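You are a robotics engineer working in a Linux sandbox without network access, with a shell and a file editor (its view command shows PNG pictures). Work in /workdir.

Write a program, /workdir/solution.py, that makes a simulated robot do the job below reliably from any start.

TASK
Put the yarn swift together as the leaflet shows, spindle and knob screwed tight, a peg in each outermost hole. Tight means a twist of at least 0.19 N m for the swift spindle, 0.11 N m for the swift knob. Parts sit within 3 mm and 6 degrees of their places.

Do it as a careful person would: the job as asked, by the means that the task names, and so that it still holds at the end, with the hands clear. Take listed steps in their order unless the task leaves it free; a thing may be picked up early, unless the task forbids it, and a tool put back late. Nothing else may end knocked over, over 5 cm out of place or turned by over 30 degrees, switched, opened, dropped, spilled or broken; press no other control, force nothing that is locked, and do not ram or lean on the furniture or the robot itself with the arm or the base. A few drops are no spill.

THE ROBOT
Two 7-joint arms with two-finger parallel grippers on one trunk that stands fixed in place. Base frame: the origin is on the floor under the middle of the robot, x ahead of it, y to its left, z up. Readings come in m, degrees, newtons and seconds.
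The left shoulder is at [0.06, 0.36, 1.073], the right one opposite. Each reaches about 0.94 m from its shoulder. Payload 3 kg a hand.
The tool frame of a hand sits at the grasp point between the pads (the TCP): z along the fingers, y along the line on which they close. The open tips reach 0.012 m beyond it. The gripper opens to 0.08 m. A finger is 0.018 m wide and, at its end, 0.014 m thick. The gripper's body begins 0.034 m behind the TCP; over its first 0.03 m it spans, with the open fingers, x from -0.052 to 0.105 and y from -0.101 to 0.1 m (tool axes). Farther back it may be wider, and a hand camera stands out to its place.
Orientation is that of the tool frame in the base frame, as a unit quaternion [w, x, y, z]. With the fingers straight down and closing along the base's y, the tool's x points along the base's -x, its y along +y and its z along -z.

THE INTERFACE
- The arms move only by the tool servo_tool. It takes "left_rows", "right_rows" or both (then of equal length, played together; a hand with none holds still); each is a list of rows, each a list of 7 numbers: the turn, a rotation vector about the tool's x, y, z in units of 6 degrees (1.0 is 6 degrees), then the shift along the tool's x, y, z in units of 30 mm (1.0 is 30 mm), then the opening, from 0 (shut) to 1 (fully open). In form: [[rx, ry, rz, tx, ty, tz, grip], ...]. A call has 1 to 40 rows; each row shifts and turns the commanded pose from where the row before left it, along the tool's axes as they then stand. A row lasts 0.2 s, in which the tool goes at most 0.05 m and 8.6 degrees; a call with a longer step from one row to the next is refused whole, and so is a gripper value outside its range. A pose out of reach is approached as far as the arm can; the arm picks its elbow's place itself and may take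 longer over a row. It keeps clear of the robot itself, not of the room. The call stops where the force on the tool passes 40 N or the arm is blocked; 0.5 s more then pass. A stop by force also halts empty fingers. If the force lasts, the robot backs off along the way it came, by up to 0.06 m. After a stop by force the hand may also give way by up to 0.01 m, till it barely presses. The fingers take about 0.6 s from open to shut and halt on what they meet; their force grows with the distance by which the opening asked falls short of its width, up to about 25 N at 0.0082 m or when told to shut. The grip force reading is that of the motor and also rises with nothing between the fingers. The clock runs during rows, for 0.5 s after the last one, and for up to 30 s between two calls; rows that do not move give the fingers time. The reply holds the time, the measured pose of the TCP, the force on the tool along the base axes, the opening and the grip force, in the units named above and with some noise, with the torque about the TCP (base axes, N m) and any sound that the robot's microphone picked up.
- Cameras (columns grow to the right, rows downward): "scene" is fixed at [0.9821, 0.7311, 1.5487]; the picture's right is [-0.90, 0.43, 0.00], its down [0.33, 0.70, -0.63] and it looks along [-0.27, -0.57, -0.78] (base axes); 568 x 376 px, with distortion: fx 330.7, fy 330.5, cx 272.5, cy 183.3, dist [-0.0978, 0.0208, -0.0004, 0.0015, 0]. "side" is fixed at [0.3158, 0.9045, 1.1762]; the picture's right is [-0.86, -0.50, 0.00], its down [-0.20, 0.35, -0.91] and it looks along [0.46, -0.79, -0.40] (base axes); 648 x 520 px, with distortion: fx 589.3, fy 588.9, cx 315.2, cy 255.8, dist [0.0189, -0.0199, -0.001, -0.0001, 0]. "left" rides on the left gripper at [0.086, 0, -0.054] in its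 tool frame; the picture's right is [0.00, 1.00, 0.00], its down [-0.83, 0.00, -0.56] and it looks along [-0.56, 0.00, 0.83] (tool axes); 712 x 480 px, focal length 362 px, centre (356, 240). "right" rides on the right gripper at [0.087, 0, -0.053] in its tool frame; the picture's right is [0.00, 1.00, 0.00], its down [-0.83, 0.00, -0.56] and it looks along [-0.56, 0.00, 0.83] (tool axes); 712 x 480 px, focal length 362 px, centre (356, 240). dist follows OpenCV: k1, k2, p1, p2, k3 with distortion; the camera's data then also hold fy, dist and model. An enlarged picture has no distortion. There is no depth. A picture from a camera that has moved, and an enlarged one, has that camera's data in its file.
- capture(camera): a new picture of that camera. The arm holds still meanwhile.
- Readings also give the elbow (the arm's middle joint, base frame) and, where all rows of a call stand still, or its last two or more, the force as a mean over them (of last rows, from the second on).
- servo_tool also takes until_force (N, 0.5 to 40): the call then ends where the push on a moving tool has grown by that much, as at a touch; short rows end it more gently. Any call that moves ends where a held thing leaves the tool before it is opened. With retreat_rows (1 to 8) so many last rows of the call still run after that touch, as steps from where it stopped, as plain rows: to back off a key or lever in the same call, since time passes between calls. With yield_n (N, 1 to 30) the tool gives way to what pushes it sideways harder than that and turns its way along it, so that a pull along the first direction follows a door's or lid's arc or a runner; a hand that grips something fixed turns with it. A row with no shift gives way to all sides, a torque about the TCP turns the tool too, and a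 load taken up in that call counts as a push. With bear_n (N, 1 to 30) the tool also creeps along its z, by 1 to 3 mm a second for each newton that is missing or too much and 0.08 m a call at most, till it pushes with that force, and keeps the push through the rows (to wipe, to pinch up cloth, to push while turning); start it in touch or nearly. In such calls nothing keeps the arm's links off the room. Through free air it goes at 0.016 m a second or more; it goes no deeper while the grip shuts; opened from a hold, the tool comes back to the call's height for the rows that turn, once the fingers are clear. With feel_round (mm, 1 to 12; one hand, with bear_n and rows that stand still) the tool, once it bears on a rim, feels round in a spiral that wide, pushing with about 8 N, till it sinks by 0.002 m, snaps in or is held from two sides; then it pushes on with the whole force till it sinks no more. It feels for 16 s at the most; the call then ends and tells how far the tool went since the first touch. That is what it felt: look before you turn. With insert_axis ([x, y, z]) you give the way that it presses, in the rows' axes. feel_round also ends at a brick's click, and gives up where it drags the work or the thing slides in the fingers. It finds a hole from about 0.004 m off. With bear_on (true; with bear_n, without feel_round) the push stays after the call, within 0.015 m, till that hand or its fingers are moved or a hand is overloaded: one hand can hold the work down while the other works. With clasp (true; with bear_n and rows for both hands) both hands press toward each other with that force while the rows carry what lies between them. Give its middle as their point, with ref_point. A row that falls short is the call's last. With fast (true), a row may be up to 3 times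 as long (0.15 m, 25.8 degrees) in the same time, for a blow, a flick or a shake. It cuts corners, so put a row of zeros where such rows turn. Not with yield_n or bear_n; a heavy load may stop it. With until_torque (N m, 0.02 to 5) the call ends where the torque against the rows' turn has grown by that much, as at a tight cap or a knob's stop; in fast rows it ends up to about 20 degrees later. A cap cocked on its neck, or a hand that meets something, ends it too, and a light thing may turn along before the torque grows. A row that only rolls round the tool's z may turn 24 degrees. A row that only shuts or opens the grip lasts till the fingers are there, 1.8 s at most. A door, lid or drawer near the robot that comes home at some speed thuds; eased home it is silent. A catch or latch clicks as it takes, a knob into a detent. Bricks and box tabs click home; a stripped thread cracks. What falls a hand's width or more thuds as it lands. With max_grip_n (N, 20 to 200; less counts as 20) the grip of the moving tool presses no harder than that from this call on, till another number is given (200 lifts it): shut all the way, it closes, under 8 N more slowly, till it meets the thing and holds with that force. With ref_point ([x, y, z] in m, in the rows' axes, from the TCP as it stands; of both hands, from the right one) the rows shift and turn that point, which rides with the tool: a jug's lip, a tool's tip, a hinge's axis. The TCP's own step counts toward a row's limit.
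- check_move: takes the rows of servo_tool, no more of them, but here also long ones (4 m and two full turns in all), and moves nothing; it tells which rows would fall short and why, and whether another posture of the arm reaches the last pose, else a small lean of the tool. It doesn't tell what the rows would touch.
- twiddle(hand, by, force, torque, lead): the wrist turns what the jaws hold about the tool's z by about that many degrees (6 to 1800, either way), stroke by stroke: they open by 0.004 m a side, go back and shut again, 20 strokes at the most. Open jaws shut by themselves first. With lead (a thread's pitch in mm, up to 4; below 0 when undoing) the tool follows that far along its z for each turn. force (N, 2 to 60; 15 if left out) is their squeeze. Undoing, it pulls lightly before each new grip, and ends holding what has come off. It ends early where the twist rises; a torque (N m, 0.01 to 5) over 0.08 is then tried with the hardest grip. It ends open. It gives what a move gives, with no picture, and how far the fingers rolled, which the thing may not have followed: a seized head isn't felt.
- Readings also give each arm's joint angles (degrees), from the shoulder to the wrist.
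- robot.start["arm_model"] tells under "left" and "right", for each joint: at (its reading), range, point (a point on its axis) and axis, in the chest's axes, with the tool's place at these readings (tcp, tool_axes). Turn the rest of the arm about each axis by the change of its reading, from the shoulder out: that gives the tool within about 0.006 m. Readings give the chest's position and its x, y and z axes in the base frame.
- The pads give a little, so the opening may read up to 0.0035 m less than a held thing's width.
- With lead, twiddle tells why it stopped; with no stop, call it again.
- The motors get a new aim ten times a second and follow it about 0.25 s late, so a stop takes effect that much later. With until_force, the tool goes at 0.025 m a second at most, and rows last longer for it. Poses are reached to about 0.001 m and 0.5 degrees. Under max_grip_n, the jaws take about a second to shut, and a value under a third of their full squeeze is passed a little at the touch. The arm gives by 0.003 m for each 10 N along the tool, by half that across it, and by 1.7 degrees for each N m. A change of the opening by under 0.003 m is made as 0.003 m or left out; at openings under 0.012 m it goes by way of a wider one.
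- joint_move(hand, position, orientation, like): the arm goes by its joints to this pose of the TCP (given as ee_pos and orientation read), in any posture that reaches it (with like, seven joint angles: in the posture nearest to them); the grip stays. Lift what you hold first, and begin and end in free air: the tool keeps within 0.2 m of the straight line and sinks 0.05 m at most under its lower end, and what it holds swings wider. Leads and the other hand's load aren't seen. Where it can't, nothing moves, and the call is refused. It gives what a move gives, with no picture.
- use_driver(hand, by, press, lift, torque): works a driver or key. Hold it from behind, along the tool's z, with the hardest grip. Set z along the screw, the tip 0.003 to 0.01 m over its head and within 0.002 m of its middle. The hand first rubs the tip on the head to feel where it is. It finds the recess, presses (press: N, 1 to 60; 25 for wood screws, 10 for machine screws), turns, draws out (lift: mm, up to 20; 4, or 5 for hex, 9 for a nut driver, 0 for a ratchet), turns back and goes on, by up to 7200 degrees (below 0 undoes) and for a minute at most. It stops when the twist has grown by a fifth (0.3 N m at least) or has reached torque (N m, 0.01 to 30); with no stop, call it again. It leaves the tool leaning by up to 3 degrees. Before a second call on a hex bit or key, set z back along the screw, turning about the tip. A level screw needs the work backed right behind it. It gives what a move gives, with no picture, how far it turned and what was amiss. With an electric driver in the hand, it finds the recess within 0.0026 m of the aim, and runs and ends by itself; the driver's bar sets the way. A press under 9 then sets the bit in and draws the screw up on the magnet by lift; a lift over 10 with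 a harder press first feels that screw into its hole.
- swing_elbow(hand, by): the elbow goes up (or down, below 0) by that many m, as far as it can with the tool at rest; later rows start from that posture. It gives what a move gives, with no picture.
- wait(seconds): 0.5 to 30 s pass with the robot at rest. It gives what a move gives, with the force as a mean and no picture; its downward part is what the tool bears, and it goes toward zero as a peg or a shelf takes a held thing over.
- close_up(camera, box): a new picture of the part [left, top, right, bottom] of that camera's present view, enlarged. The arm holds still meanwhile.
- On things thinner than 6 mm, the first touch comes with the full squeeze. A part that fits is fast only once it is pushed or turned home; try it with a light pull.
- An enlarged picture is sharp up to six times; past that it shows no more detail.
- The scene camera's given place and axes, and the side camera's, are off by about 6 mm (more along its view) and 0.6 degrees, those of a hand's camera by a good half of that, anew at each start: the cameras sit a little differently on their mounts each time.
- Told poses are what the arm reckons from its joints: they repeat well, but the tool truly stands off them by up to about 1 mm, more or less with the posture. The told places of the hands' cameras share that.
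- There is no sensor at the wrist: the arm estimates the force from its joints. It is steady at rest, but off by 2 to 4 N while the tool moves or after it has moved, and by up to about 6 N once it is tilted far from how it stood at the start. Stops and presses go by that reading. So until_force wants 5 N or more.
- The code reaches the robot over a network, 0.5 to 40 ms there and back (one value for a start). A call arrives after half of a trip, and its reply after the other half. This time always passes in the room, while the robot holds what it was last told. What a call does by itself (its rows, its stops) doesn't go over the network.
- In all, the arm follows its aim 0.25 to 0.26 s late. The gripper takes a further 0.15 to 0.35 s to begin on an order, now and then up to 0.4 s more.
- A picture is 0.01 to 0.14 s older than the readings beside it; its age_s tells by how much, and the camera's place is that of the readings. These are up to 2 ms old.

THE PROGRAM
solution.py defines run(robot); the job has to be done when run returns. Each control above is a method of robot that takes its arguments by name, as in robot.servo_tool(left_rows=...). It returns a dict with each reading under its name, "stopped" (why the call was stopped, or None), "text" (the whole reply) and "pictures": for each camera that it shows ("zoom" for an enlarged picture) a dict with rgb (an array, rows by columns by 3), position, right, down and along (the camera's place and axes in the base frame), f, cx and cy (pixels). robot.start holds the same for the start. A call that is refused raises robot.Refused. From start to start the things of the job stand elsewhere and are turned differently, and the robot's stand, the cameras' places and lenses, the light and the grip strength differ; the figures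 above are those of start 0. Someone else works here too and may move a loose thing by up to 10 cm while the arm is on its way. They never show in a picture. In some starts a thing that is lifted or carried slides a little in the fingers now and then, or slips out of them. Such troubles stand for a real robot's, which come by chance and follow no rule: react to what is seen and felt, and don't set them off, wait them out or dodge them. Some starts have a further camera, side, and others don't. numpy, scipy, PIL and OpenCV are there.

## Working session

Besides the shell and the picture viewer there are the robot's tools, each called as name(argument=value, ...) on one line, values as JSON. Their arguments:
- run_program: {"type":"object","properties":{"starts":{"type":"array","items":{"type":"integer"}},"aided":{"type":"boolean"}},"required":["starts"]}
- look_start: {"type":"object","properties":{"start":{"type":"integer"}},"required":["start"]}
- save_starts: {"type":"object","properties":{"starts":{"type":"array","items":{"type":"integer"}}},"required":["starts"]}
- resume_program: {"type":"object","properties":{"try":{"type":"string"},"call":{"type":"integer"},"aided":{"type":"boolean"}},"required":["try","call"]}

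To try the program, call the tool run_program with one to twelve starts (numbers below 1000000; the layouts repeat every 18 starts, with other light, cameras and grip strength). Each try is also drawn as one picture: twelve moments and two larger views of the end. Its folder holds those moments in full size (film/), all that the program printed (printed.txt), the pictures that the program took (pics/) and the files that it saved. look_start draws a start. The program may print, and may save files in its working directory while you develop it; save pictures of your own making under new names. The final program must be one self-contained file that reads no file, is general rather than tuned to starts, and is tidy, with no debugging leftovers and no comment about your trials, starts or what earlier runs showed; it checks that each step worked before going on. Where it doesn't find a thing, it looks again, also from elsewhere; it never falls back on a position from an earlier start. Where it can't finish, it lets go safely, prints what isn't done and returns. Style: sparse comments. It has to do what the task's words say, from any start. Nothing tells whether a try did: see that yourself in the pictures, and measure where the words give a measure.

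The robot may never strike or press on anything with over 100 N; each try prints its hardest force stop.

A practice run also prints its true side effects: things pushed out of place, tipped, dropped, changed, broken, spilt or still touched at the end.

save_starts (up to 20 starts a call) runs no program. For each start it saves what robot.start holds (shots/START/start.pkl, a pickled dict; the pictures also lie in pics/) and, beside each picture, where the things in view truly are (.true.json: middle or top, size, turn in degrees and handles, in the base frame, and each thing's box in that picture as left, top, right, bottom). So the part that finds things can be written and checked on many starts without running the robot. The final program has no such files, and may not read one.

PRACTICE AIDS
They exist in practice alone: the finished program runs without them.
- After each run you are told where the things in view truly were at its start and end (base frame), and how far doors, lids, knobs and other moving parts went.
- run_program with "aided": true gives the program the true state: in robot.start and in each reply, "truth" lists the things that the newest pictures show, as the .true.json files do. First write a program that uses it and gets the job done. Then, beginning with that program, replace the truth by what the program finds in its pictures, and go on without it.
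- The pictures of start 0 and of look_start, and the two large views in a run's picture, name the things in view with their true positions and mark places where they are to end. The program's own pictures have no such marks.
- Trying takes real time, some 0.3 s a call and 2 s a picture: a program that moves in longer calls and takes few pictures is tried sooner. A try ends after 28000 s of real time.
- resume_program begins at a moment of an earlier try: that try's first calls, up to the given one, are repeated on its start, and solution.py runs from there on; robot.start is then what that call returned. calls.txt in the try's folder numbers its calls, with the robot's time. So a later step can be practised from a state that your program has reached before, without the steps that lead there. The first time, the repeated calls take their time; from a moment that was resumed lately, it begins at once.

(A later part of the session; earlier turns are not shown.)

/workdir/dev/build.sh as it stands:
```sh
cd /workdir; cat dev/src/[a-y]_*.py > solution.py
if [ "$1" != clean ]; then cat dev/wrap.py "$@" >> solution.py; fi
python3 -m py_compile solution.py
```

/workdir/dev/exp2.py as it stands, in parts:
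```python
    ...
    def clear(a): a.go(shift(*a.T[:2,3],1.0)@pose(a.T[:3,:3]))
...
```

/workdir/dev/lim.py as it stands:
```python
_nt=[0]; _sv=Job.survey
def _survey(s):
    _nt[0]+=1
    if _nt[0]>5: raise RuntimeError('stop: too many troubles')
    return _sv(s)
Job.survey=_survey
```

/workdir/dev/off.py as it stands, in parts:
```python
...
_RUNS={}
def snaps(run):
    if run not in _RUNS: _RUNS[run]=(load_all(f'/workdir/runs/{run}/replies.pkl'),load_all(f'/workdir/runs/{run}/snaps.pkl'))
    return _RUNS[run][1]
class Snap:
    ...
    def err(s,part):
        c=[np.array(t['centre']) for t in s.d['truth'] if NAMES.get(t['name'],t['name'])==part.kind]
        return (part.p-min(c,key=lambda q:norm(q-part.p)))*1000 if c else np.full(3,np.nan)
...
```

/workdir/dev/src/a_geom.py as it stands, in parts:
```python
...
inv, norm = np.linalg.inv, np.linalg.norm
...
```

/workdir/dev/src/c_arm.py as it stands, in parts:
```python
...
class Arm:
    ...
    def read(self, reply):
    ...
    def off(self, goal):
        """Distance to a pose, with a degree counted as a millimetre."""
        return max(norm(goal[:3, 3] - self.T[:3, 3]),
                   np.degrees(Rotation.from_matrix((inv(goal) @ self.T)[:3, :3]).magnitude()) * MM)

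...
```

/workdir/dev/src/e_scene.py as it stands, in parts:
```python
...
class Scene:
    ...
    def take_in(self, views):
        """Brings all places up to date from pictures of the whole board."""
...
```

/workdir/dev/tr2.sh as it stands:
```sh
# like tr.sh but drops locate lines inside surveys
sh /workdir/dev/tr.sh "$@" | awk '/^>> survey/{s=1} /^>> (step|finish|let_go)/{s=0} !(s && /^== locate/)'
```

```bash
cd /workdir; cat dev/replay.py; cat dev/off.py; cat dev/tr.sh; cat dev/t32.py; ls runs/027_start0
```

```text
import sys,os,pickle,cv2
run_dir=os.path.abspath(sys.argv[1]); src=open('/workdir/solution.py').read()
f=open(run_dir+'/replies.pkl','rb'); start=pickle.load(f); os.makedirs('/tmp/rp'+sys.argv[1].replace('/','_'),exist_ok=True); os.chdir('/tmp/rp'+sys.argv[1].replace('/','_'))
class R:
    Refused=KeyError; start=start
    def __getattr__(s,name):
        def call(**kw):
            n,k,r=pickle.load(f); assert n==name,(n,name)
            r['pictures']={c:{**p,'rgb':cv2.imdecode(p['rgb'],1)} for c,p in r['pictures'].items()}; return r
        return call
G={'__name__':'sol'}; exec(compile(src,'solution.py','exec'),G); G['run'](R())
os.system(f'cp snaps.pkl {run_dir}/')
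import glob,json,pickle,sys,os
for f in sorted(glob.glob('/workdir/dev/src/[a-y]_*.py')): exec(compile(open(f).read(),f,'exec'))
np.set_printoptions(precision=3,suppress=True,linewidth=170)
NAMES={'cross foot':'foot','swift spindle':'spindle','spacer ring':'ring','lower arm':'lower arm','upper arm':'upper arm','swift knob':'knob','swift base':'base','yarn peg':'peg','swift board':'board'}
class FakeArm:
    def __init__(s,side): s.side=side; s.lens=np.eye(4); s.mount=MOUNT[side]; s.white=np.ones(3); s.T=np.eye(4); s.opening=0.08
def mount(pic,tool): return inv(tool)@pose(np.column_stack([pic[k] for k in('right','down','along')]),pic['position'])
def tool_of(r,side):
    q=r[side+'_orientation']; return pose(Rotation.from_quat([*q[1:],q[0]]).as_matrix(),r[side+'_ee_pos'])
_s=pickle.load(open('/workdir/shots/0/start.pkl','rb'))
MOUNT={k:mount(_s['pictures'][k],tool_of(_s,k)) for k in('left','right')}
def load_view(path,arm,opening=0.08):
    pic=json.load(open(path[:-4]+'.json')); pic['rgb']=cv2.imread(path)[...,::-1]
    arm.T=pose(np.column_stack([pic[k] for k in('right','down','along')]),pic['position'])@inv(MOUNT[arm.side]); arm.opening=opening
    return View(pic,arm)
def true_parts(s):
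    T={}
    for f in glob.glob(f'/workdir/shots/{s%18}/pics/*.true.json'):
        for t in json.load(open(f))['things']:
            if t['name'] in NAMES: T[(t['name'],tuple(t['centre']))]=t
    out=[]
    for (n,c),t in sorted(T.items()):
        k=NAMES[n]
        if k=='board': continue
        if k=='base': out+=[Part('board',flat(c[0],c[1],TOP)),Part('rack',flat(c[0],c[1]-0.33,TOP))]
        out.append(Part(k,flat(*c,t['yaw']))); out[-1].true=t
    return out
def draw(view,parts,others=(),scale=1,colour=(0,255,0)):
    im=np.ascontiguousarray(np.clip(view.rgb[...,::-1],0,255).astype(np.uint8)); im=cv2.resize(im,None,fx=scale,fy=scale,interpolation=cv2.INTER_CUBIC)
    for p in parts:
        if p.T is None: continue
        P,n=view.edges([p],list(parts)+list(others))
        if not len(P): continue
        gap,st=view.offsets(P,n,2)
        for (u,v),g,s_ in zip((view.project(P)[0]+0.5)*scale-0.5,gap,st):
            cv2.circle(im,(int(u*16),int(v*16)),12,colour if abs(g)<1.3 and s_>0.4 else (255,0,255),-1,cv2.LINE_AA,4)
    return im

def load_all(path):
    out=[]; f=open(path,'rb')
    while True:
        try: out.append(pickle.load(f))
        except EOFError: return out
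_RUNS={}
def snaps(run):
    if run not in _RUNS: _RUNS[run]=(load_all(f'/workdir/runs/{run}/replies.pkl'),load_all(f'/workdir/runs/{run}/snaps.pkl'))
    return _RUNS[run][1]
class Snap:
    def __init__(s,run,d):
        s.d=d; s.n=d['n']; s.name=d['name']; arms={k:FakeArm(k) for k in('left','right')}; s.views=[]
        for no,side,lens,white,mnt,opening,fix in d['views']:
            a=arms[side]; a.lens,a.white,a.mount,a.opening=lens,white,mnt,opening
            pic=dict(list(_RUNS[run][0][no][2]['pictures'].values())[0]); pic['rgb']=cv2.imdecode(pic['rgb'],1)
            s.views.append(View(pic,a)); s.views[-1].fix=fix
        s.scene=sc=Scene(tuple(arms.values())); P=[Part(k,T) for k,T in d['parts']]
        sc.board,sc.rack,sc.base=P[:3]; sc.stand=P[2:2+d['ns']]; sc.rotor=P[2+d['ns']:2+d['ns']+d['nr']]; sc.loose=P[2+d['ns']+d['nr']:]
        s.part=P[d['part']] if d['part'] is not None else None
        if d['arm']:
            side,T,held,g=d['arm']; s.arm=a=arms[side]; a.T,a.held,a.load=T,held,s.part; a.grasp=Grip(1,0,0,0); a.grasp.__dict__.update(g)
    def err(s,part):
        c=[np.array(t['centre']) for t in s.d['truth'] if NAMES.get(t['name'],t['name'])==part.kind]
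        return (part.p-min(c,key=lambda q:norm(q-part.p)))*1000 if c else np.full(3,np.nan)
def snap(run,n,name): return Snap(run,[d for d in snaps(run) if d['n']==n and d['name']==name][0])
# usage: tr.sh RUN [from-call] [to-call] [v]
awk -v a=${2:-0} -v b=${3:-99999} -v v=${4:-0} '/^   [0-9]+ /{n=$1} n>=a && n<=b { if ($0 ~ /^   [0-9]+ /) { if (v || $0 ~ /stopped|went|crack|thud|click/) print } else print }' /workdir/runs/$1/trace.txt | grep -v "^== find\|^== calibrate\|^== hindrance" | sed -E 's/ +/ /g; s/\[ /[/g; s/^== (refit_load|misfit) base\[[^]]*\] h[^ ]* l[^ ]* (err\[[^]]*\] )?spin[^ ]*/== \1/; s/ cpu[0-9.]*//; s/servo_t //; s/stopped in row ([0-9]+) \((left|right) hand\): the force on the tool changed by as much as was asked.*/FORCE@\1/' | cut -c1-${W:-170}
exec(open('/workdir/dev/off.py').read())
import re,time
from multiprocessing import Pool
# all gauges of the runs, against the truth
class FA: pass
def one(a):
    run,n,kind=a
    s=snap(run,n,'refit'); J=FA(); J.scene=s.scene; arm=FA(); arm.look=lambda *d:s.views
    part=min([p for p in s.scene.loose if p.T is not None and p.kind==kind],key=lambda p:s.scene.misfit(p)[0])
    try: Job.gauge(J,arm,part,10 if part.kind in THREAD else 3); m=np.array(s.scene.misfit(part))*[1000,1000,1]
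    except Trouble as e: return run,n,kind,str(e)
    t=[x for x in s.d['truth'] if NAMES.get(x['name'])==kind]
    if not t: return run,n,kind,'no truth'
    t=min(t,key=lambda x:norm(np.array(x['centre'])-part.p))
    seat={'foot':740,'spindle':773,'ring':775,'lower arm':794,'upper arm':794,'knob':815,'peg':835}[kind]
    return run,n,kind,(m,t['centre'][2]*1000-seat,wrap(heading(part.T)-t['yaw']+15,30) if kind in THREAD else 0,s.scene.seated(part))
jobs=[]; kinds=sys.argv[1].split(',')
for run in sys.argv[2:]:
    n=0
    for l in open(f'/workdir/runs/{run}/trace.txt'):
        m=re.match(r'   (\d+) ',l)
        if m: n=int(m[1])
        m=re.match(r'== gauge +\w+ ([a-z ]+)\[',l) or re.match(r'!! gauge: the (\w+)',l)
        if m and m[1].split()[0] in kinds: jobs.append((run,n,m[1]))
with Pool(2) as P: out=P.map(one,jobs,chunksize=8)
F=[];H=[]
for run,n,kind,r in out:
    if isinstance(r,str): print(run,n,kind,r); continue
    m,h,f,ok=r; F.append(f); H.append(m[1]-h)
    if abs(f)>2 or abs(m[1]-h)>1.2 or m[0]>1.7: print(run,n,kind,np.round(m,1),'true h %.0f facet err %.1f'%(h,f),ok)
F=np.abs(F); print(len(F),'facet err median %.1f, >3.5: %d, >6: %d'%(np.median(F),(F>3.5).sum(),(F>6).sum()),'height err %.2f +- %.2f'%(np.mean(H),np.std(H)))
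calls.txt
film
film.png
pics
printed.txt
replies.pkl
snaps.pkl
solution.py
trace.txt
```

View /workdir/start0/pics/000_scene.png

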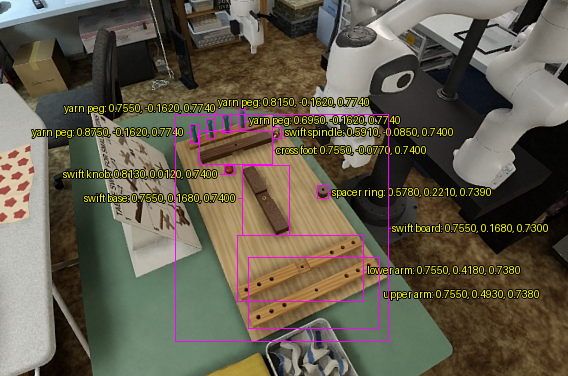

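```bash
cd /workdir; cat > dev/t37.py <<'E'
exec(open('/workdir/dev/off.py').read())
import time
from multiprocessing import Pool
# every take_in of the runs, redone from its snapshot
def one(a):
    run,k=a
    d=[d for d in snaps(run) if d['name']=='take_in'][k]
    s=Snap(run,d); sc=s.scene; sc.home=None; t0=time.process_time()
    for v in s.views: v.fix=np.eye(4)
    try: sc.take_in(s.views)
    except Trouble as e: return f'{run} {d["n"]} {e}'
    o=f'{run} call {d["n"]} cpu {time.process_time()-t0:.0f}:'
    for p in [sc.base]+sc.loose:
        o+=f' {p.kind[:5]}'+(' NONE' if p.T is None else f'{norm(s.err(p)):.1f}')
    return o
jobs=[(run,k) for run in sys.argv[1:] for k in range(len([d for d in snaps(run) if d['name']=='take_in']))]
_RUNS.clear()
with Pool(2) as P:
    for o in P.imap(one,jobs): print(o,flush=True)
E
OMP_NUM_THREADS=1 timeout 570 python3 dev/t37.py 027_start0 027_start7 027_start16 027_start2 027_start12 027_start11
```

```text
027_start0 call 18 cpu 10: basenan foot1.6 spind1.5 ring1.2 lower1.6 upper1.5 knob1.8 peg1.4 peg1.3 peg1.3 peg1.2
027_start0 call 413 cpu 3: base1.3 upper1.1 knob1.0 peg1.5 peg1.3 peg1.3 peg1.2
027_start0 call 696 cpu 3: basenan peg1.5 peg1.4 peg1.7 peg1.5
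027_start0 call 863 cpu 3: basenan
027_start7 call 18 cpu 10: basenan foot1.0 spind2.1 ring1.1 lower1.5 upper1.3 knob1.3 peg1.3 peg0.8 peg0.9 peg1.2
027_start7 call 81 cpu 2: base1.1 foot1.4 spind2.1 ring1.6 lower1.6 upper1.7 knob1.2 peg1.5 peg1.1 peg1.3 peg1.4
027_start7 call 402 cpu 3: basenan knob0.9 peg1.1 peg0.9 peg1.1 peg1.1
027_start7 call 425 cpu 3: basenan knob1.0 peg1.2 peg0.9 peg1.0 peg1.0
027_start7 call 448 cpu 3: basenan knob1.0 peg1.2 peg0.9 peg1.1 peg1.2
027_start16 call 18 cpu 10: basenan foot0.8 spind0.9 ring1.5 lower1.1 upper1.2 knob1.1 peg0.8 peg1.0 peg0.8 peg0.9
027_start16 call 618 cpu 3: base1.3 knob1.6 peg0.8 peg0.7 peg0.7 peg0.9
027_start16 call 868 cpu 4: basenan
027_start2 call 18 cpu 10: basenan foot1.5 spind1.3 ring1.4 lower1.8 upper1.6 knob0.9 peg1.4 peg1.3 peg1.2 peg0.9
027_start2 call 142 cpu 2: base1.2 spind1.3 ring1.4 lower1.8 upper2.0 knob1.0 peg1.5 peg1.3 peg1.3 peg1.1
027_start2 call 662 cpu 3: basenan knob1.1 peg1.6 peg1.4 peg1.4 peg1.2
027_start2 call 796 cpu 3: basenan peg1.6 peg1.6 peg1.2
027_start2 call 859 cpu 3: basenan peg1.6 peg0.7
027_start12 call 18 cpu 11: basenan foot0.5 spind1.0 ring1.1 lower0.8 upper0.8 knob0.6 peg0.8 peg0.9 peg0.7 peg0.6
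027_start12 call 77 cpu 3: base1.0 foot0.9 spind0.9 ring1.8 lower1.3 upper0.9 knob1.0 peg0.3 peg0.3 peg0.4 peg0.4
027_start12 call 364 cpu 2: basenan spind1.6 ring1.4 lower1.2 upper1.0 knob0.7 peg0.1 peg0.2 peg0.4 peg0.4
027_start12 call 734 cpu 3: basenan knob1.0 peg0.9 peg1.2 peg1.3 peg1.2
027_start12 call 955 cpu 4: basenan
027_start11 call 18 cpu 10: basenan foot1.1 spind0.9 ring1.7 lower2.0 upper2.1 knob1.2 peg1.7 peg1.5 peg1.3 peg1.5
027_start11 call 613 cpu 3: base1.7 knob1.6 peg1.7 peg1.4 peg1.2 peg1.6
027_start11 call 797 cpu 5: basenan peg1.0
027_start11 call 815 cpu 3: basenan peg1.2
027_start11 call 833 cpu 4: basenan peg1.1
```

```bash
cd /workdir; sed -i 's/_nt\[0\]>5/_nt[0]>10/' dev/lim.py; sh dev/build.sh dev/lim.py; cp -r dev/src dev/src_028
```

```text
(no output)
```

run_program(starts=[19,21,22,7,11,27], aided=true)

```text
start 19: the program ran to its end; ended at 1018 s after 698 calls; force stops 0; side effects: none; picture: runs/028_start19/film.png
truly, at the start (base frame, m): cross foot middle [0.755, -0.077, 0.74], turned 0.0 degrees; spacer ring middle [0.604, 0.185, 0.739], turned -61.0 degrees; lower arm middle [0.755, 0.418, 0.738], turned 0.0 degrees; upper arm middle [0.773, 0.485, 0.738], turned -180.0 degrees; yarn peg middle [0.695, -0.162, 0.774], turned -90.0 degrees; yarn peg middle [0.755, -0.162, 0.774], turned -90.0 degrees; yarn peg middle [0.815, -0.162, 0.774], turned -90.0 degrees; yarn peg middle [0.875, -0.162, 0.774], turned -90.0 degrees; swift spindle middle [0.573, -0.109, 0.739], turned 168.0 degrees; swift knob middle [0.765, -0.007, 0.74], turned 109.0 degrees; swift base middle [0.755, 0.168, 0.74], turned -90.0 degrees; swift board middle [0.755, 0.168, 0.73], turned -90.0 degrees
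truly, at the end (base frame, m): cross foot middle [0.766, 0.171, 0.74], turned -3.0 degrees; spacer ring middle [0.767, 0.171, 0.775], turned 101.0 degrees; lower arm middle [0.767, 0.17, 0.794], turned 85.0 degrees; upper arm middle [0.767, 0.171, 0.794], turned -4.0 degrees; yarn peg middle [0.779, 0.33, 0.835], turned 103.0 degrees; yarn peg middle [0.927, 0.158, 0.835], turned 139.0 degrees; yarn peg middle [0.754, 0.011, 0.835], turned 67.0 degrees; yarn peg middle [0.607, 0.183, 0.835], turned -24.0 degrees; swift spindle middle [0.767, 0.171, 0.773], turned 27.0 degrees; swift knob middle [0.767, 0.171, 0.815], turned -21.0 degrees
calls 698 pics 165 sim 1017.5 real 2026 cpu 103

start 21: the program ran to its end; ended at 994 s after 676 calls; force stops 0; side effects: none; picture: runs/028_start21/film.png
truly, at the start (base frame, m): cross foot middle [0.755, -0.077, 0.74], turned 0.0 degrees; spacer ring middle [0.633, 0.176, 0.739], turned -6.0 degrees; lower arm middle [0.755, 0.418, 0.738], turned 0.0 degrees; upper arm middle [0.755, 0.493, 0.738], turned 0.0 degrees; yarn peg middle [0.695, -0.162, 0.774], turned -90.0 degrees; yarn peg middle [0.755, -0.162, 0.774], turned -90.0 degrees; yarn peg middle [0.815, -0.162, 0.774], turned -90.0 degrees; yarn peg middle [0.875, -0.162, 0.774], turned -90.0 degrees; swift spindle middle [0.716, -0.009, 0.74], turned -145.0 degrees; swift knob middle [0.603, 0.01, 0.74], turned -84.0 degrees; swift base middle [0.755, 0.168, 0.74], turned -90.0 degrees; swift board middle [0.755, 0.168, 0.73], turned -90.0 degrees
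truly, at the end (base frame, m): cross foot middle [0.742, 0.163, 0.74], turned -16.0 degrees; spacer ring middle [0.743, 0.162, 0.775], turned 148.0 degrees; lower arm middle [0.743, 0.162, 0.794], turned 71.0 degrees; upper arm middle [0.743, 0.162, 0.794], turned 163.0 degrees; yarn peg middle [0.794, 0.313, 0.835], turned 88.0 degrees; yarn peg middle [0.896, 0.114, 0.835], turned 145.0 degrees; yarn peg middle [0.691, 0.01, 0.835], turned 51.0 degrees; yarn peg middle [0.59, 0.209, 0.835], turned -38.0 degrees; swift spindle middle [0.743, 0.162, 0.773], turned 13.0 degrees; swift knob middle [0.743, 0.162, 0.815], turned -39.0 degrees
Trying again: the foot is not where it was.
calls 676 pics 162 sim 994.4 real 2007 cpu 97

start 22: the program ran to its end; ended at 1174 s after 772 calls; force stops 0; side effects: none; picture: runs/028_start22/film.png
truly, at the start (base frame, m): cross foot middle [0.755, -0.077, 0.74], turned 0.0 degrees; spacer ring middle [0.635, 0.249, 0.739], turned -123.0 degrees; lower arm middle [0.755, 0.418, 0.738], turned 0.0 degrees; upper arm middle [0.71, 0.506, 0.738], turned 7.0 degrees; yarn peg middle [0.695, -0.162, 0.774], turned -90.0 degrees; yarn peg middle [0.755, -0.162, 0.774], turned -90.0 degrees; yarn peg middle [0.815, -0.162, 0.774], turned -90.0 degrees; yarn peg middle [0.875, -0.162, 0.774], turned -90.0 degrees; swift spindle middle [0.594, 0.005, 0.74], turned -151.0 degrees; swift knob middle [0.68, -0.002, 0.74], turned 139.0 degrees
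truly, at the end (base frame, m): cross foot middle [0.743, 0.171, 0.74], turned -5.0 degrees; spacer ring middle [0.744, 0.171, 0.775], turned 42.0 degrees; lower arm middle [0.743, 0.171, 0.794], turned -98.0 degrees; upper arm middle [0.743, 0.172, 0.794], turned 172.0 degrees; yarn peg middle [0.765, 0.33, 0.835], turned 85.0 degrees; yarn peg middle [0.897, 0.15, 0.836], turned 157.0 degrees; yarn peg middle [0.722, 0.012, 0.835], turned 65.0 degrees; yarn peg middle [0.584, 0.194, 0.834], turned -29.0 degrees; swift spindle middle [0.743, 0.171, 0.773], turned 44.0 degrees; swift knob middle [0.743, 0.171, 0.815], turned -167.0 degrees
Trying again: the knob is not where it was.
Trying again: the knob is not where it was.
Trying again: the knob is not where it was.
Trying again: the knob is not where it was.
Trying again: the knob is not where it was.
Trying again: the knob is not where it was.
calls 772 pics 183 sim 1173.9 real 2230 cpu 118

start 7: the program ran to its end; ended at 1045 s after 682 calls; force stops 0; side effects: none; picture: runs/028_start7/film.png
truly, at the start (base frame, m): cross foot middle [0.713, -0.068, 0.74], turned 172.0 degrees; spacer ring middle [0.555, 0.253, 0.738], turned -99.0 degrees; lower arm middle [0.755, 0.418, 0.738], turned 0.0 degrees; upper arm middle [0.755, 0.493, 0.738], turned 0.0 degrees; yarn peg middle [0.695, -0.162, 0.774], turned -90.0 degrees; yarn peg middle [0.755, -0.162, 0.774], turned -90.0 degrees; yarn peg middle [0.815, -0.162, 0.774], turned -90.0 degrees; yarn peg middle [0.875, -0.162, 0.774], turned -90.0 degrees; swift spindle middle [0.595, -0.137, 0.74], turned -121.0 degrees; swift knob middle [0.692, 0.016, 0.74], turned 59.0 degrees; swift base middle [0.755, 0.168, 0.74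], turned -90.0 degrees
truly, at the end (base frame, m): cross foot middle [0.746, 0.167, 0.74], turned 159.0 degrees; spacer ring middle [0.746, 0.166, 0.775], turned 144.0 degrees; lower arm middle [0.746, 0.166, 0.794], turned -114.0 degrees; upper arm middle [0.746, 0.166, 0.794], turned 158.0 degrees; yarn peg middle [0.811, 0.313, 0.835], turned 81.0 degrees; yarn peg middle [0.895, 0.105, 0.834], turned 142.0 degrees; yarn peg middle [0.682, 0.019, 0.835], turned 48.0 degrees; yarn peg middle [0.599, 0.227, 0.836], turned -43.0 degrees; swift spindle middle [0.746, 0.166, 0.773], turned 24.0 degrees; swift knob middle [0.746, 0.166, 0.815], turned 123.0 degrees
calls 682 pics 160 sim 1045.3 real 2095 cpu 99

start 11: the program ran to its end; ended at 1143 s after 768 calls; force stops 0; side effects: none; picture: runs/028_start11/film.png
truly, at the start (base frame, m): cross foot middle [0.755, -0.077, 0.74], turned 0.0 degrees; spacer ring middle [0.585, 0.162, 0.739], turned 104.0 degrees; lower arm middle [0.755, 0.418, 0.738], turned 0.0 degrees; upper arm middle [0.755, 0.493, 0.738], turned 0.0 degrees; yarn peg middle [0.695, -0.162, 0.774], turned -90.0 degrees; yarn peg middle [0.755, -0.162, 0.774], turned -90.0 degrees; yarn peg middle [0.815, -0.162, 0.774], turned -90.0 degrees; yarn peg middle [0.875, -0.162, 0.774], turned -90.0 degrees; swift spindle middle [0.602, -0.139, 0.74], turned -134.0 degrees; swift knob middle [0.667, 0.002, 0.74], turned 136.0 degrees; swift base middle [0.755, 0.168, 0.74], turned -90.0 degrees; swift board middle [0.755, 0.168, 0.73], turned -90.0 degrees
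truly, at the end (base frame, m): cross foot middle [0.76, 0.187, 0.74], turned -10.0 degrees; spacer ring middle [0.76, 0.187, 0.775], turned -89.0 degrees; lower arm middle [0.76, 0.187, 0.794], turned -101.0 degrees; upper arm middle [0.76, 0.187, 0.794], turned 171.0 degrees; yarn peg middle [0.79, 0.344, 0.835], turned 95.0 degrees; yarn peg middle [0.919, 0.16, 0.834], turned 155.0 degrees; yarn peg middle [0.73, 0.029, 0.835], turned 61.0 degrees; yarn peg middle [0.602, 0.213, 0.836], turned -118.0 degrees; swift spindle middle [0.76, 0.187, 0.773], turned 52.0 degrees; swift knob middle [0.76, 0.187, 0.815], turned 135.0 degrees
Trying again: the foot slipped out of the fingers.
Trying again: the spindle slipped out of the fingers.
Trying again: the lower arm slipped out of the fingers.
Trying again: the peg slipped out of the fingers.
Trying again: there is no way to take the peg.
calls 768 pics 179 sim 1142.9 real 2251 cpu 124

start 27: the program ran to its end; ended at 1056 s after 759 calls; force stops 0; side effects: none; picture: runs/028_start27/film.png
truly, at the start (base frame, m): cross foot middle [0.755, -0.077, 0.74], turned 0.0 degrees; spacer ring middle [0.563, 0.318, 0.739], turned 97.0 degrees; lower arm middle [0.714, 0.43, 0.738], turned -177.0 degrees; upper arm middle [0.755, 0.493, 0.738], turned 0.0 degrees; yarn peg middle [0.695, -0.162, 0.774], turned -90.0 degrees; yarn peg middle [0.755, -0.162, 0.774], turned -90.0 degrees; yarn peg middle [0.815, -0.162, 0.774], turned -90.0 degrees; yarn peg middle [0.875, -0.162, 0.774], turned -90.0 degrees; swift spindle middle [0.583, -0.146, 0.74], turned -177.0 degrees; swift knob middle [0.595, -0.087, 0.74], turned -2.0 degrees; swift base middle [0.755, 0.168, 0.74], turned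 -90.0 degrees; swift board middle [0.755, 0.168, 0.73], turned -90.0 degrees
truly, at the end (base frame, m): cross foot middle [0.745, 0.176, 0.74], turned -7.0 degrees; spacer ring middle [0.745, 0.176, 0.775], turned -96.0 degrees; lower arm middle [0.745, 0.176, 0.794], turned 81.0 degrees; upper arm middle [0.745, 0.176, 0.794], turned 172.0 degrees; yarn peg middle [0.771, 0.334, 0.835], turned 81.0 degrees; yarn peg middle [0.905, 0.154, 0.834], turned 166.0 degrees; yarn peg middle [0.72, 0.018, 0.835], turned 61.0 degrees; yarn peg middle [0.587, 0.198, 0.836], turned -29.0 degrees; swift spindle middle [0.745, 0.176, 0.773], turned 57.0 degrees; swift knob middle [0.745, 0.176, 0.815], turned 50.0 degrees
calls 759 pics 175 sim 1056.3 real 2141 cpu 108
```

```bash
cd /workdir; grep -n "^>> \|^!! " runs/028_start22/trace.txt | sed -E 's/ +/ /g' | cut -c1-150 | sed -n 1,200p | grep -n -i "knob\|survey" | head -60
```

```text
2:2:>> survey [0 t0] 
22:424:>> fetch [293 t417.9] knob[680. -1.5 740.3] h3.9 l0.0 err[-0. 0.5 0.3] 
23:430:!! fetch: the knob is not where it was
24:431:!! step: the knob is not where it was
26:435:>> survey [298 t424.6] 
28:466:>> fetch [315 t451.3] knob[679.9 -1.7 740.2] h1.8 l0.0 err[-0.1 0.3 0.2] 
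29:473:!! fetch: the knob is not where it was
30:474:!! step: the knob is not where it was
32:478:>> survey [321 t467.0] 
34:509:>> fetch [338 t492.9] knob[679.9 -1.5 740.1] h2.4 l0.0 err[-0.1 0.5 0.1] 
35:516:!! fetch: the knob is not where it was
36:517:!! step: the knob is not where it was
38:521:>> survey [344 t508.4] 
40:552:>> fetch [361 t534.7] knob[680. -1.8 740.1] h-0.4 l0.0 err[-0. 0.2 0.1] 
41:559:!! fetch: the knob is not where it was
42:560:!! step: the knob is not where it was
44:564:>> survey [367 t550.0] 
46:595:>> fetch [384 t576.3] knob[680. -1.6 740.1] h1.3 l0.0 err[-0. 0.4 0.1] 
47:602:!! fetch: the knob is not where it was
48:603:!! step: the knob is not where it was
50:607:>> survey [390 t592.0] 
52:638:>> fetch [407 t618.5] knob[680. -1.5 740.2] h2.1 l0.0 err[-0. 0.5 0.2] 
53:646:!! fetch: the knob is not where it was
54:647:!! step: the knob is not where it was
56:651:>> survey [414 t634.9] 
58:682:>> fetch [431 t660.9] knob[679.9 -1.5 740. ] h-6.8 l0.0 err[-0.1 0.5 0. ] 
59:694:>> lay_down [439 t678.6] right<knob[679. -3.4 764. ] h179.9 l0.2 err[-1. 0.6 -1. ]> 
61:705:>> fetch [446 t686.9] knob[605. 18.1 740. ] h-175.4 l0.0 err[-0. 1.1 0. ] 
62:718:>> mate [455 t704.0] left<knob[605.8 17.5 764.7] h-0.0 l0.2 err[-0.2 0.5 -0.3]> 
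63:741:>> screw [471 t717.4] left<knob[749.5 168.8 821.3] h59.1 l0.0 err[-0.5 -0.2 0.3]> knob[749.5 168.8 821.3] h59.1 l0.0 err[-0.5 -0.2 0.3] 
79:1143:>> survey [752 t1137.7] 
```

View /workdir/runs/028_start22/film.png

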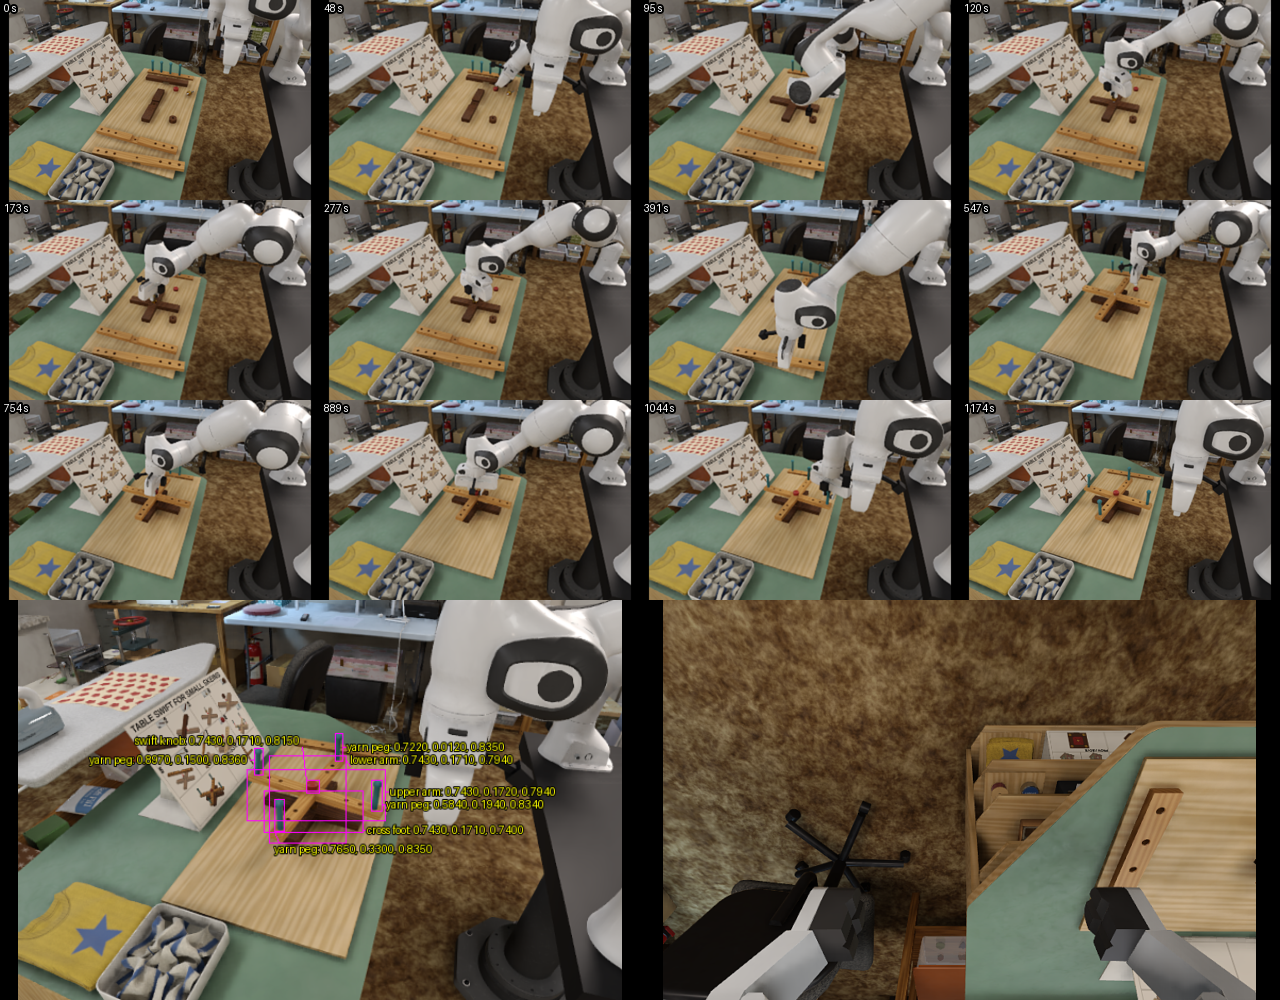

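```bash
cd /workdir; W=220 sh dev/tr2.sh 028_start22 292 323 v | cut -c1-230 | grep -v "^ *30[0-9] \|^ *31[0-4] "; cat dev/t16.py
```

```text
 292 capture camera=left pic#71
 293 close_u camera=left box=[190,28,542,265] pic#72
== refit base[750.4 168.2 740.3] h84.6 l0.2 err[0.4 -0.8 0.3] spin0.0 5 3 -> 0.7608
== gauge left upper arm[750.1 168.9 794.8] h174.6 l0.4 err[0.1 -0.1 0.8] -> 0.0005454
>> step [293 t417.9] 
>> fetch [293 t417.9] knob[680. -1.5 740.3] h3.9 l0.0 err[-0. 0.5 0.3] 
== route knob[680. -1.5 740.3] h3.9 l0.0 err[-0. 0.5 0.3] False -> left c7.7 grip[-0. 0. 4.5] t0 roll-180 seat=True
 294 L7 p[681.0,-1.9,799.7] F[0.0,0.6,-1.6] M[-0.11,0.07,-0.09] w40.9/0.1 q[19,51,14,83,-14,47,-142] t421.0 | 
 295 L1 p[681.0,-1.9,799.7] F[0.2,0.5,-1.4] M[-0.08,0.1,-0.09] w40.9/0.1 q[19,51,14,83,-14,47,-142] t421.7 | 
 296 capture camera=left pic#73
== locate knob[675. -6.4 740.2] h3.7 l0.0 err[-5. -4.4 0.2] 0.40
!! fetch: the knob is not where it was
!! step: the knob is not where it was
>> let_go [296 t421.7] 
 297 L2 p[681.0,-1.8,799.7] F[0.3,0.5,-1.1] M[-0.07,0.11,-0.1] w52.9/0.1 q[19,51,14,83,-14,47,-142] t423.2 | 
 298 L4 p[680.7,-1.4,854.4] F[1.4,-0.3,-0.7] M[-0.03,0.19,-0.08] w52.9/0.1 q[18,46,15,84,-14,52,-142] t424.6 | 
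>> survey [298 t424.6] 
 299 L25 p[550.0,368.0,1062.1] F[0.8,-0.4,-0.7] M[-0.01,0.17,0.03] w79.9/0.1 q[9,-9,-10,131,-2,59,1] t430.5 | 
 315 capture camera=right pic#77
== refit base[750.3 168.7 740.2] h84.4 l0.0 err[0.3 -0.3 0.2] spin-0.1 20 10 -> 0.8931
== refit base[750.3 168.7 740.2] h84.4 l0.0 err[0.3 -0.3 0.2] spin-0.1 -> 0.8939
>> step [315 t451.3] 
>> fetch [315 t451.3] knob[679.9 -1.7 740.2] h1.8 l0.0 err[-0.1 0.3 0.2] 
== route knob[679.9 -1.7 740.2] h1.8 l0.0 err[-0.1 0.3 0.2] False -> left c9.2 grip[-0. 0. 4.5] t0 roll-180 seat=True
 316 R14 p[469.0,-439.2,1026.9] F[2.1,0.6,0.6] M[0.02,0.29,0.2] w80.0/0.0 q[-25,-20,14,147,6,53,-16] t457.6 | 
 317 L25 p[680.6,-2.7,799.8] F[0.2,-1.1,-0.6] M[0.14,0.13,-0.02] w41.9/0.0 q[20,51,13,83,-14,47,-143] t463.7 | 
 318 L1 p[680.6,-2.4,800.0] F[0.2,-1.2,-0.4] M[0.15,0.11,-0.01] w41.9/0.1 q[20,51,13,83,-14,47,-143] t464.4 | 
 319 capture camera=left pic#78
== locate knob[677.6 2.6 740.1] h-0.2 l0.0 err[-2.4 4.6 0.1] 0.48
!! fetch: the knob is not where it was
!! step: the knob is not where it was
>> let_go [319 t464.4] 
 320 L2 p[680.6,-2.4,800.0] F[0.2,-1.1,-0.6] M[0.14,0.11,-0.01] w53.9/0.0 q[20,51,13,83,-14,47,-143] t465.7 | 
 321 L4 p[680.4,-2.5,855.1] F[0.8,-0.7,-1.2] M[0.07,0.07,-0.05] w53.9/0.1 q[19,46,14,84,-13,51,-143] t467.0 | 
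>> survey [321 t467.0] 
 322 L25 p[609.9,289.4,1060.9] F[1.1,-1.1,-0.7] M[0.07,0.12,-0.18] w79.9/0.0 q[21,2,-13,118,0,60,7] t472.9 | 
 323 L2 p[609.9,289.2,1060.9] F[1.0,-1.1,-0.6] M[0.07,0.1,-0.17] w79.9/0.0 q[21,2,-13,118,0,60,7] t473.8 | 
exec(open('/workdir/dev/off.py').read())
ims=[]
for a in sys.argv[1:]:
    run,n,name=a.split(':'); s=snap(run,int(n),name)
    if name=='refit_load':
        print(s.scene.refit_load(s.arm,s.views)); s.part.T=s.views[0].tool@s.arm.held; ps=[s.part]
    elif name=='locate': print(locate(s.part,s.views,s.scene.parts())); ps=[s.part]
    else: print(s.scene.refit(s.views)); ps=s.scene.stand+s.scene.rotor
    ims.append(draw(s.views[-1],ps,s.scene.parts(),1))
while len(ims)%2: ims.append(ims[0]*0)
cv2.imwrite('view/s.png',np.vstack([np.hstack([i[:470,:700] for i in ims[k:k+2]]) for k in range(0,len(ims),2)]))
```

```bash
cd /workdir; python3 dev/t16.py 028_start22:296:locate 028_start22:319:locate 028_start22:412:locate 028_start22:435:locate 2>&1 | tail -5 ; grep -n "locate knob" runs/028_start22/trace.txt | cut -c1-140; grep -B2 "== locate knob" runs/028_start22/trace.txt | grep capture | cut -c1-40
```

```text
  File "/workdir/dev/t16.py", line 4, in <module>
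    run,n,name=a.split(':'); s=snap(run,int(n),name)
                               ~~~~^^^^^^^^^^^^^^^^^
  File "<string>", line 63, in snap
IndexError: list index out of range
429:== locate knob[675.   -6.4 740.2] h3.7 l0.0 err[-5.  -4.4  0.2] 0.40
472:== locate knob[677.6   2.6 740.1] h-0.2 l0.0 err[-2.4  4.6  0.1] 0.48
515:== locate knob[676.4  -1.9 740.1] h-8.1 l0.0 err[-3.6  0.1  0.1] 0.46
558:== locate knob[679.2  -0.2 740. ] h-4.9 l0.0 err[-0.8  1.8  0. ] 0.45
601:== locate knob[679.4  -4.5 740.2] h-4.0 l0.0 err[-0.6 -2.5  0.2] 0.45
645:== locate knob[676.4  -6.4 740.1] h-5.6 l0.0 err[-3.6 -4.4  0.1] 0.44
687:== locate knob[679.7  -2.8 739.5] h3.7 l0.0 err[-0.3 -0.8 -0.5] 0.76
711:== locate knob[605.4  17.5 739.9] h-175.0 l0.0 err[ 0.4  0.5 -0.1] 0.91
   296 capture camera=left pic#73
   319 capture camera=left pic#78
   342 capture camera=left pic#83
   365 capture camera=left pic#88
   388 capture camera=left pic#93
   412 capture camera=left pic#98
   434 capture camera=right pic#103
   450 capture camera=left pic#105
```

```bash
cd /workdir; python3 dev/t16.py 028_start22:296:locate 028_start22:319:locate 028_start22:412:locate 028_start22:434:locate 2>&1 | tail -5
```

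```text
0.39847025
0.48270068
0.44126153
0.75739324
```

View /workdir/view/s.png

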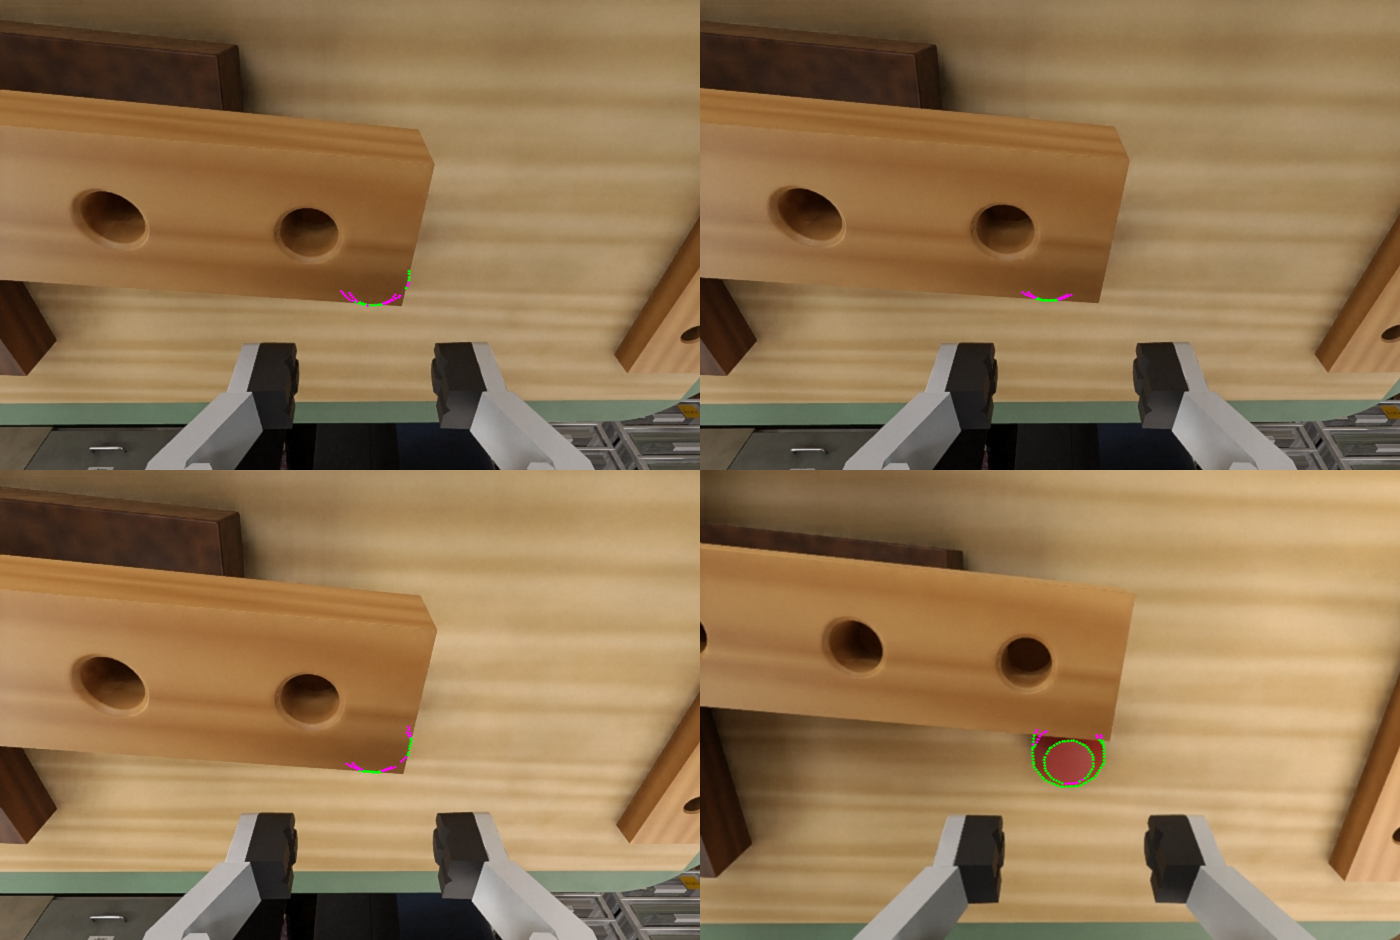

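```bash
cd /workdir; for r in 19 21 22 7 11 27; do echo "== $r"; grep "^>> screw\|^>> tighten\|^== twist_on\|^== gauge.*\(spindle\|knob\)\|^>> step" runs/028_start$r/trace.txt | sed -E 's/ +/ /g; s/\[ /[/g' | awk '/^>> screw/{s=1; printf "\nSCREW: "} /^>> tighten/{printf "\nTIGHTEN: "} /^>> step/{s=0} s&&/twist_on/{match($0,/-> \([^)]*\)/); printf "%s ", substr($0,RSTART+3,RLENGTH-3)} s&&/gauge/{match($0,/ h[-0-9.]+/); h=substr($0,RSTART+2,RLENGTH-2); match($0,/-> [-0-9.e]+/); printf "[%.1f h%s] ", substr($0,RSTART+3,RLENGTH-3)*1000,h}'; echo; done
```

```text
== 19

SCREW: (254.8 0.07) [4.0 h-97.4] (255.1 -0.04) [3.4 h8.2] (255 -0.17) [2.6 h113.8] (254.8 0.03) [1.9 h-139.5] (255.6 0.16) [1.0 h-33.5] (255 0.04) [0.4 h72.8] (254.9 -0.35) [-0.3 h-178.3] (20.06 -0.04) [-0.3 h162.1] (91.36 0.27) [-0.2 h65.7] (19.96 0.18) [-0.1 h65.3] 
TIGHTEN: [-0.1 h65.0] (44.79 0.24) [0.3 h49.7] [0.3 h49.8] (44.74 0.1) [0.3 h48.8] 
SCREW: (18.28 0.16) [6.5 h-16.9] (254.7 -0.03) [5.5 h88.2] (255.3 0.18) [4.7 h-167.0] (254.7 0.15) [4.1 h-61.6] (255.1 -0.12) [3.2 h43.1] (33.4 0.2) [3.2 h9.3] (255.3 -0.14) [2.6 h113.9] (231.1 0.1) [1.9 h-117.2] (254.8 -0.01) [1.2 h-12.2] (255.2 0.03) [0.5 h92.6] (94.42 -0.09) [0.3 h1.2] (19.39 0.11) [0.1 h-4.7] (19.55 0.26) [0.1 h-5.2] 
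== 21

SCREW: (254.9 0.04) [3.9 h-99.2] (255.2 -0.21) [3.2 h6.2] (254.9 -0.01) [2.3 h111.0] (255.1 -0.12) [1.7 h-144.1] (255 -0.01) [0.9 h-39.2] (255.3 -0.09) [0.3 h66.1] (223.8 0.15) [-0.3 h-156.4] (20.07 -0.12) [-0.2 h-176.1] (255 0.04) [-0.3 h-59.8] (19.77 0.15) [-0.3 h-59.8] 
TIGHTEN: [-0.1 h-59.5] (44.23 0.35) [0.0 h-42.9] [-0.0 h-42.9] (44.79 0.33) [-0.2 h-46.2] 
SCREW: (254.9 -0.1) [5.4 h-80.4] (254.8 -0.05) [4.7 h25.0] (255.4 -0.03) [4.0 h129.4] (254.9 0.14) [3.2 h-125.5] (255.4 -0.03) [2.7 h-20.9] (84.94 0.17) [2.3 h-106.4] (254.7 0.08) [1.8 h-1.8] (255.1 -0.08) [0.9 h103.0] (254.8 0.1) [0.4 h-151.6] (38.06 -0.01) [0.1 h171.7] (19.65 0.12) [0.0 h155.7] 
== 22

SCREW: (254.9 -0.05) [3.9 h-80.0] (255.3 -0.1) [3.0 h25.3] (254.4 0.01) [2.6 h131.2] (255.4 0) [1.6 h-123.5] (255.1 0.04) [0.9 h-17.8] (255 -0.04) [0.2 h88.7] (254.8 0) [-0.2 h-164.9] (254.8 -0.05) [-0.2 h-72.6] (19.61 -0.06) [-0.3 h-102.9] 
TIGHTEN: [0.1 h-103.0] (44.49 0.06) [0.1 h-114.7] [0.0 h-114.7] (44.53 -0.11) [-0.1 h-119.8] 
SCREW: (255.5 0.07) [5.5 h-106.0] (255 0.13) [4.9 h-1.1] (255.2 0.02) [3.9 h103.6] (223 0.15) [3.5 h-119.6] (255 0.06) [2.6 h-14.6] (254.8 0.06) [2.1 h90.0] (254.8 -0.05) [1.2 h-164.9] (255 0.02) [0.7 h-60.0] (142.1 -0.05) [0.2 h158.8] (19.42 0.14) [0.0 h118.4] (19.26 0.21) [0.1 h88.0] 
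== 7

SCREW: (254.8 0.06) [3.6 h-110.2] (255.3 0.08) [3.0 h-5.6] (255.2 0.08) [2.2 h99.7] (254.9 0.1) [1.5 h-155.1] (255 0.17) [0.8 h-49.4] (255.1 0.01) [0.1 h57.4] (254.9 0.09) [-0.4 h162.6] (255 0) [-0.3 h-74.5] (19.61 -0.02) [-0.5 h-74.8] 
TIGHTEN: [0.1 h-74.8] (44.65 0.25) [-0.1 h-88.2] [0.1 h-88.2] (44.7 0.26) [-0.1 h-94.4] 
SCREW: (255 0.08) [5.5 h-39.9] (255 0.02) [4.8 h65.1] (59.15 0.17) [4.5 h6.2] (255.3 0) [3.9 h110.8] (254.8 0.02) [3.2 h-143.9] (255 0.09) [2.5 h-39.1] (255 0.04) [1.9 h66.2] (254.6 -0.12) [1.2 h171.7] (255.2 0.08) [0.5 h-83.1] (62.85 0.05) [0.4 h-144.2] (19.15 0.46) [-0.0 h-161.4] 
== 11

SCREW: (255.3 -0.15) [3.8 h-92.9] (254.9 -0.02) [3.2 h12.7] (254.7 0.09) [2.5 h118.7] (255.3 0.03) [1.6 h-134.3] (255.1 -0.04) [1.0 h-27.7] (254.8 -0.06) [0.3 h77.7] (255.1 -0.01) [-0.4 h-176.4] (48.92 0.03) [-0.3 h127.7] (20.18 0.03) [-0.4 h96.2] 
TIGHTEN: [0.3 h96.3] (44.7 -0.34) [0.0 h82.8] [-0.0 h82.8] (44.58 0.09) [-0.1 h80.4] 
SCREW: (254.7 -0.14) [5.5 h-91.1] (190.3 0.21) [4.9 h78.8] (254.9 0) [4.3 h-176.2] (254.9 -0.05) [3.5 h-70.9] (255.2 0.04) [2.9 h34.0] (255.4 0.08) [2.0 h138.7] (255 -0.03) [1.5 h-116.3] (255.1 0.13) [0.7 h-11.3] (178.9 0.08) [0.1 h169.7] (19.04 0.41) [0.2 h158.4] (19.63 0.13) [0.1 h120.4] 
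== 27

SCREW: (255 0.05) [3.9 h-62.9] (85.58 0.14) [3.7 h-147.3] (254.8 0.09) [3.1 h-42.1] (255 -0.09) [2.2 h63.9] (255.1 0.12) [1.6 h170.9] (26.82 0.23) [1.3 h144.4] (19.96 -0.04) [1.4 h125.0] (255.2 0.11) [0.9 h-129.4] (255.1 -0.09) [0.0 h-23.1] (187.4 0.08) [-0.3 h162.0] (19.5 0.05) [-0.4 h161.5] 
TIGHTEN: [0.3 h161.8] (44.23 -0.05) [0.3 h176.6] [0.2 h176.4] (44.35 0) [0.3 h168.8] [0.3 h168.9] (44.25 -0.29) [0.3 h166.4] 
SCREW: (255.2 -0.11) [5.4 h-95.2] (254.9 0.06) [4.8 h10.3] (255.2 0.04) [3.9 h115.3] (254.4 0.1) [3.4 h-139.0] (255.2 0.05) [2.5 h-33.7] (255.3 0.03) [1.9 h70.9] (255 0.15) [1.1 h175.7] (69.83 0.25) [0.9 h105.9] (19.67 -0.03) [0.8 h86.2] (255 -0.14) [0.2 h-168.2] (34.83 -0.09) [0.1 h159.0] (19.62 0.06) [0.0 h156.6] (19.92 0.09) [0.0 h126.1] (19.81 0.01) [0.0 h95.8] (19.71 0.05) [0.0 h95.6] (19.6 0.09) [0.1 h65.3] (19.8 0.09) [0.1 h35.1] (19.54 0.11) [0.0 h5.1] (19.97 0.28) [0.0 h4.6] 
```

```bash
cd /workdir; for r in 19 21 22 7 11 27; do echo "== $r"; grep -i "crack\|thud\|click\|blocked\|fell short\|out of reach" runs/028_start$r/trace.txt | sed -E 's/^ +([0-9]+) .* \| /\1 /' | cut -c1-200 | head -20; done; cat runs/028_start11/printed.txt
```

```text
== 19
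== 21
== 22
== 7
== 11
658 stopped in row 16 (right hand): the held thing left the tool; the commanded pose is now the measured one
== 27
Trying again: the foot slipped out of the fingers.
Trying again: the spindle slipped out of the fingers.
Trying again: the lower arm slipped out of the fingers.
Trying again: the peg slipped out of the fingers.
Trying again: there is no way to take the peg.
calls 768 pics 179 sim 1142.9 real 2251 cpu 124
```

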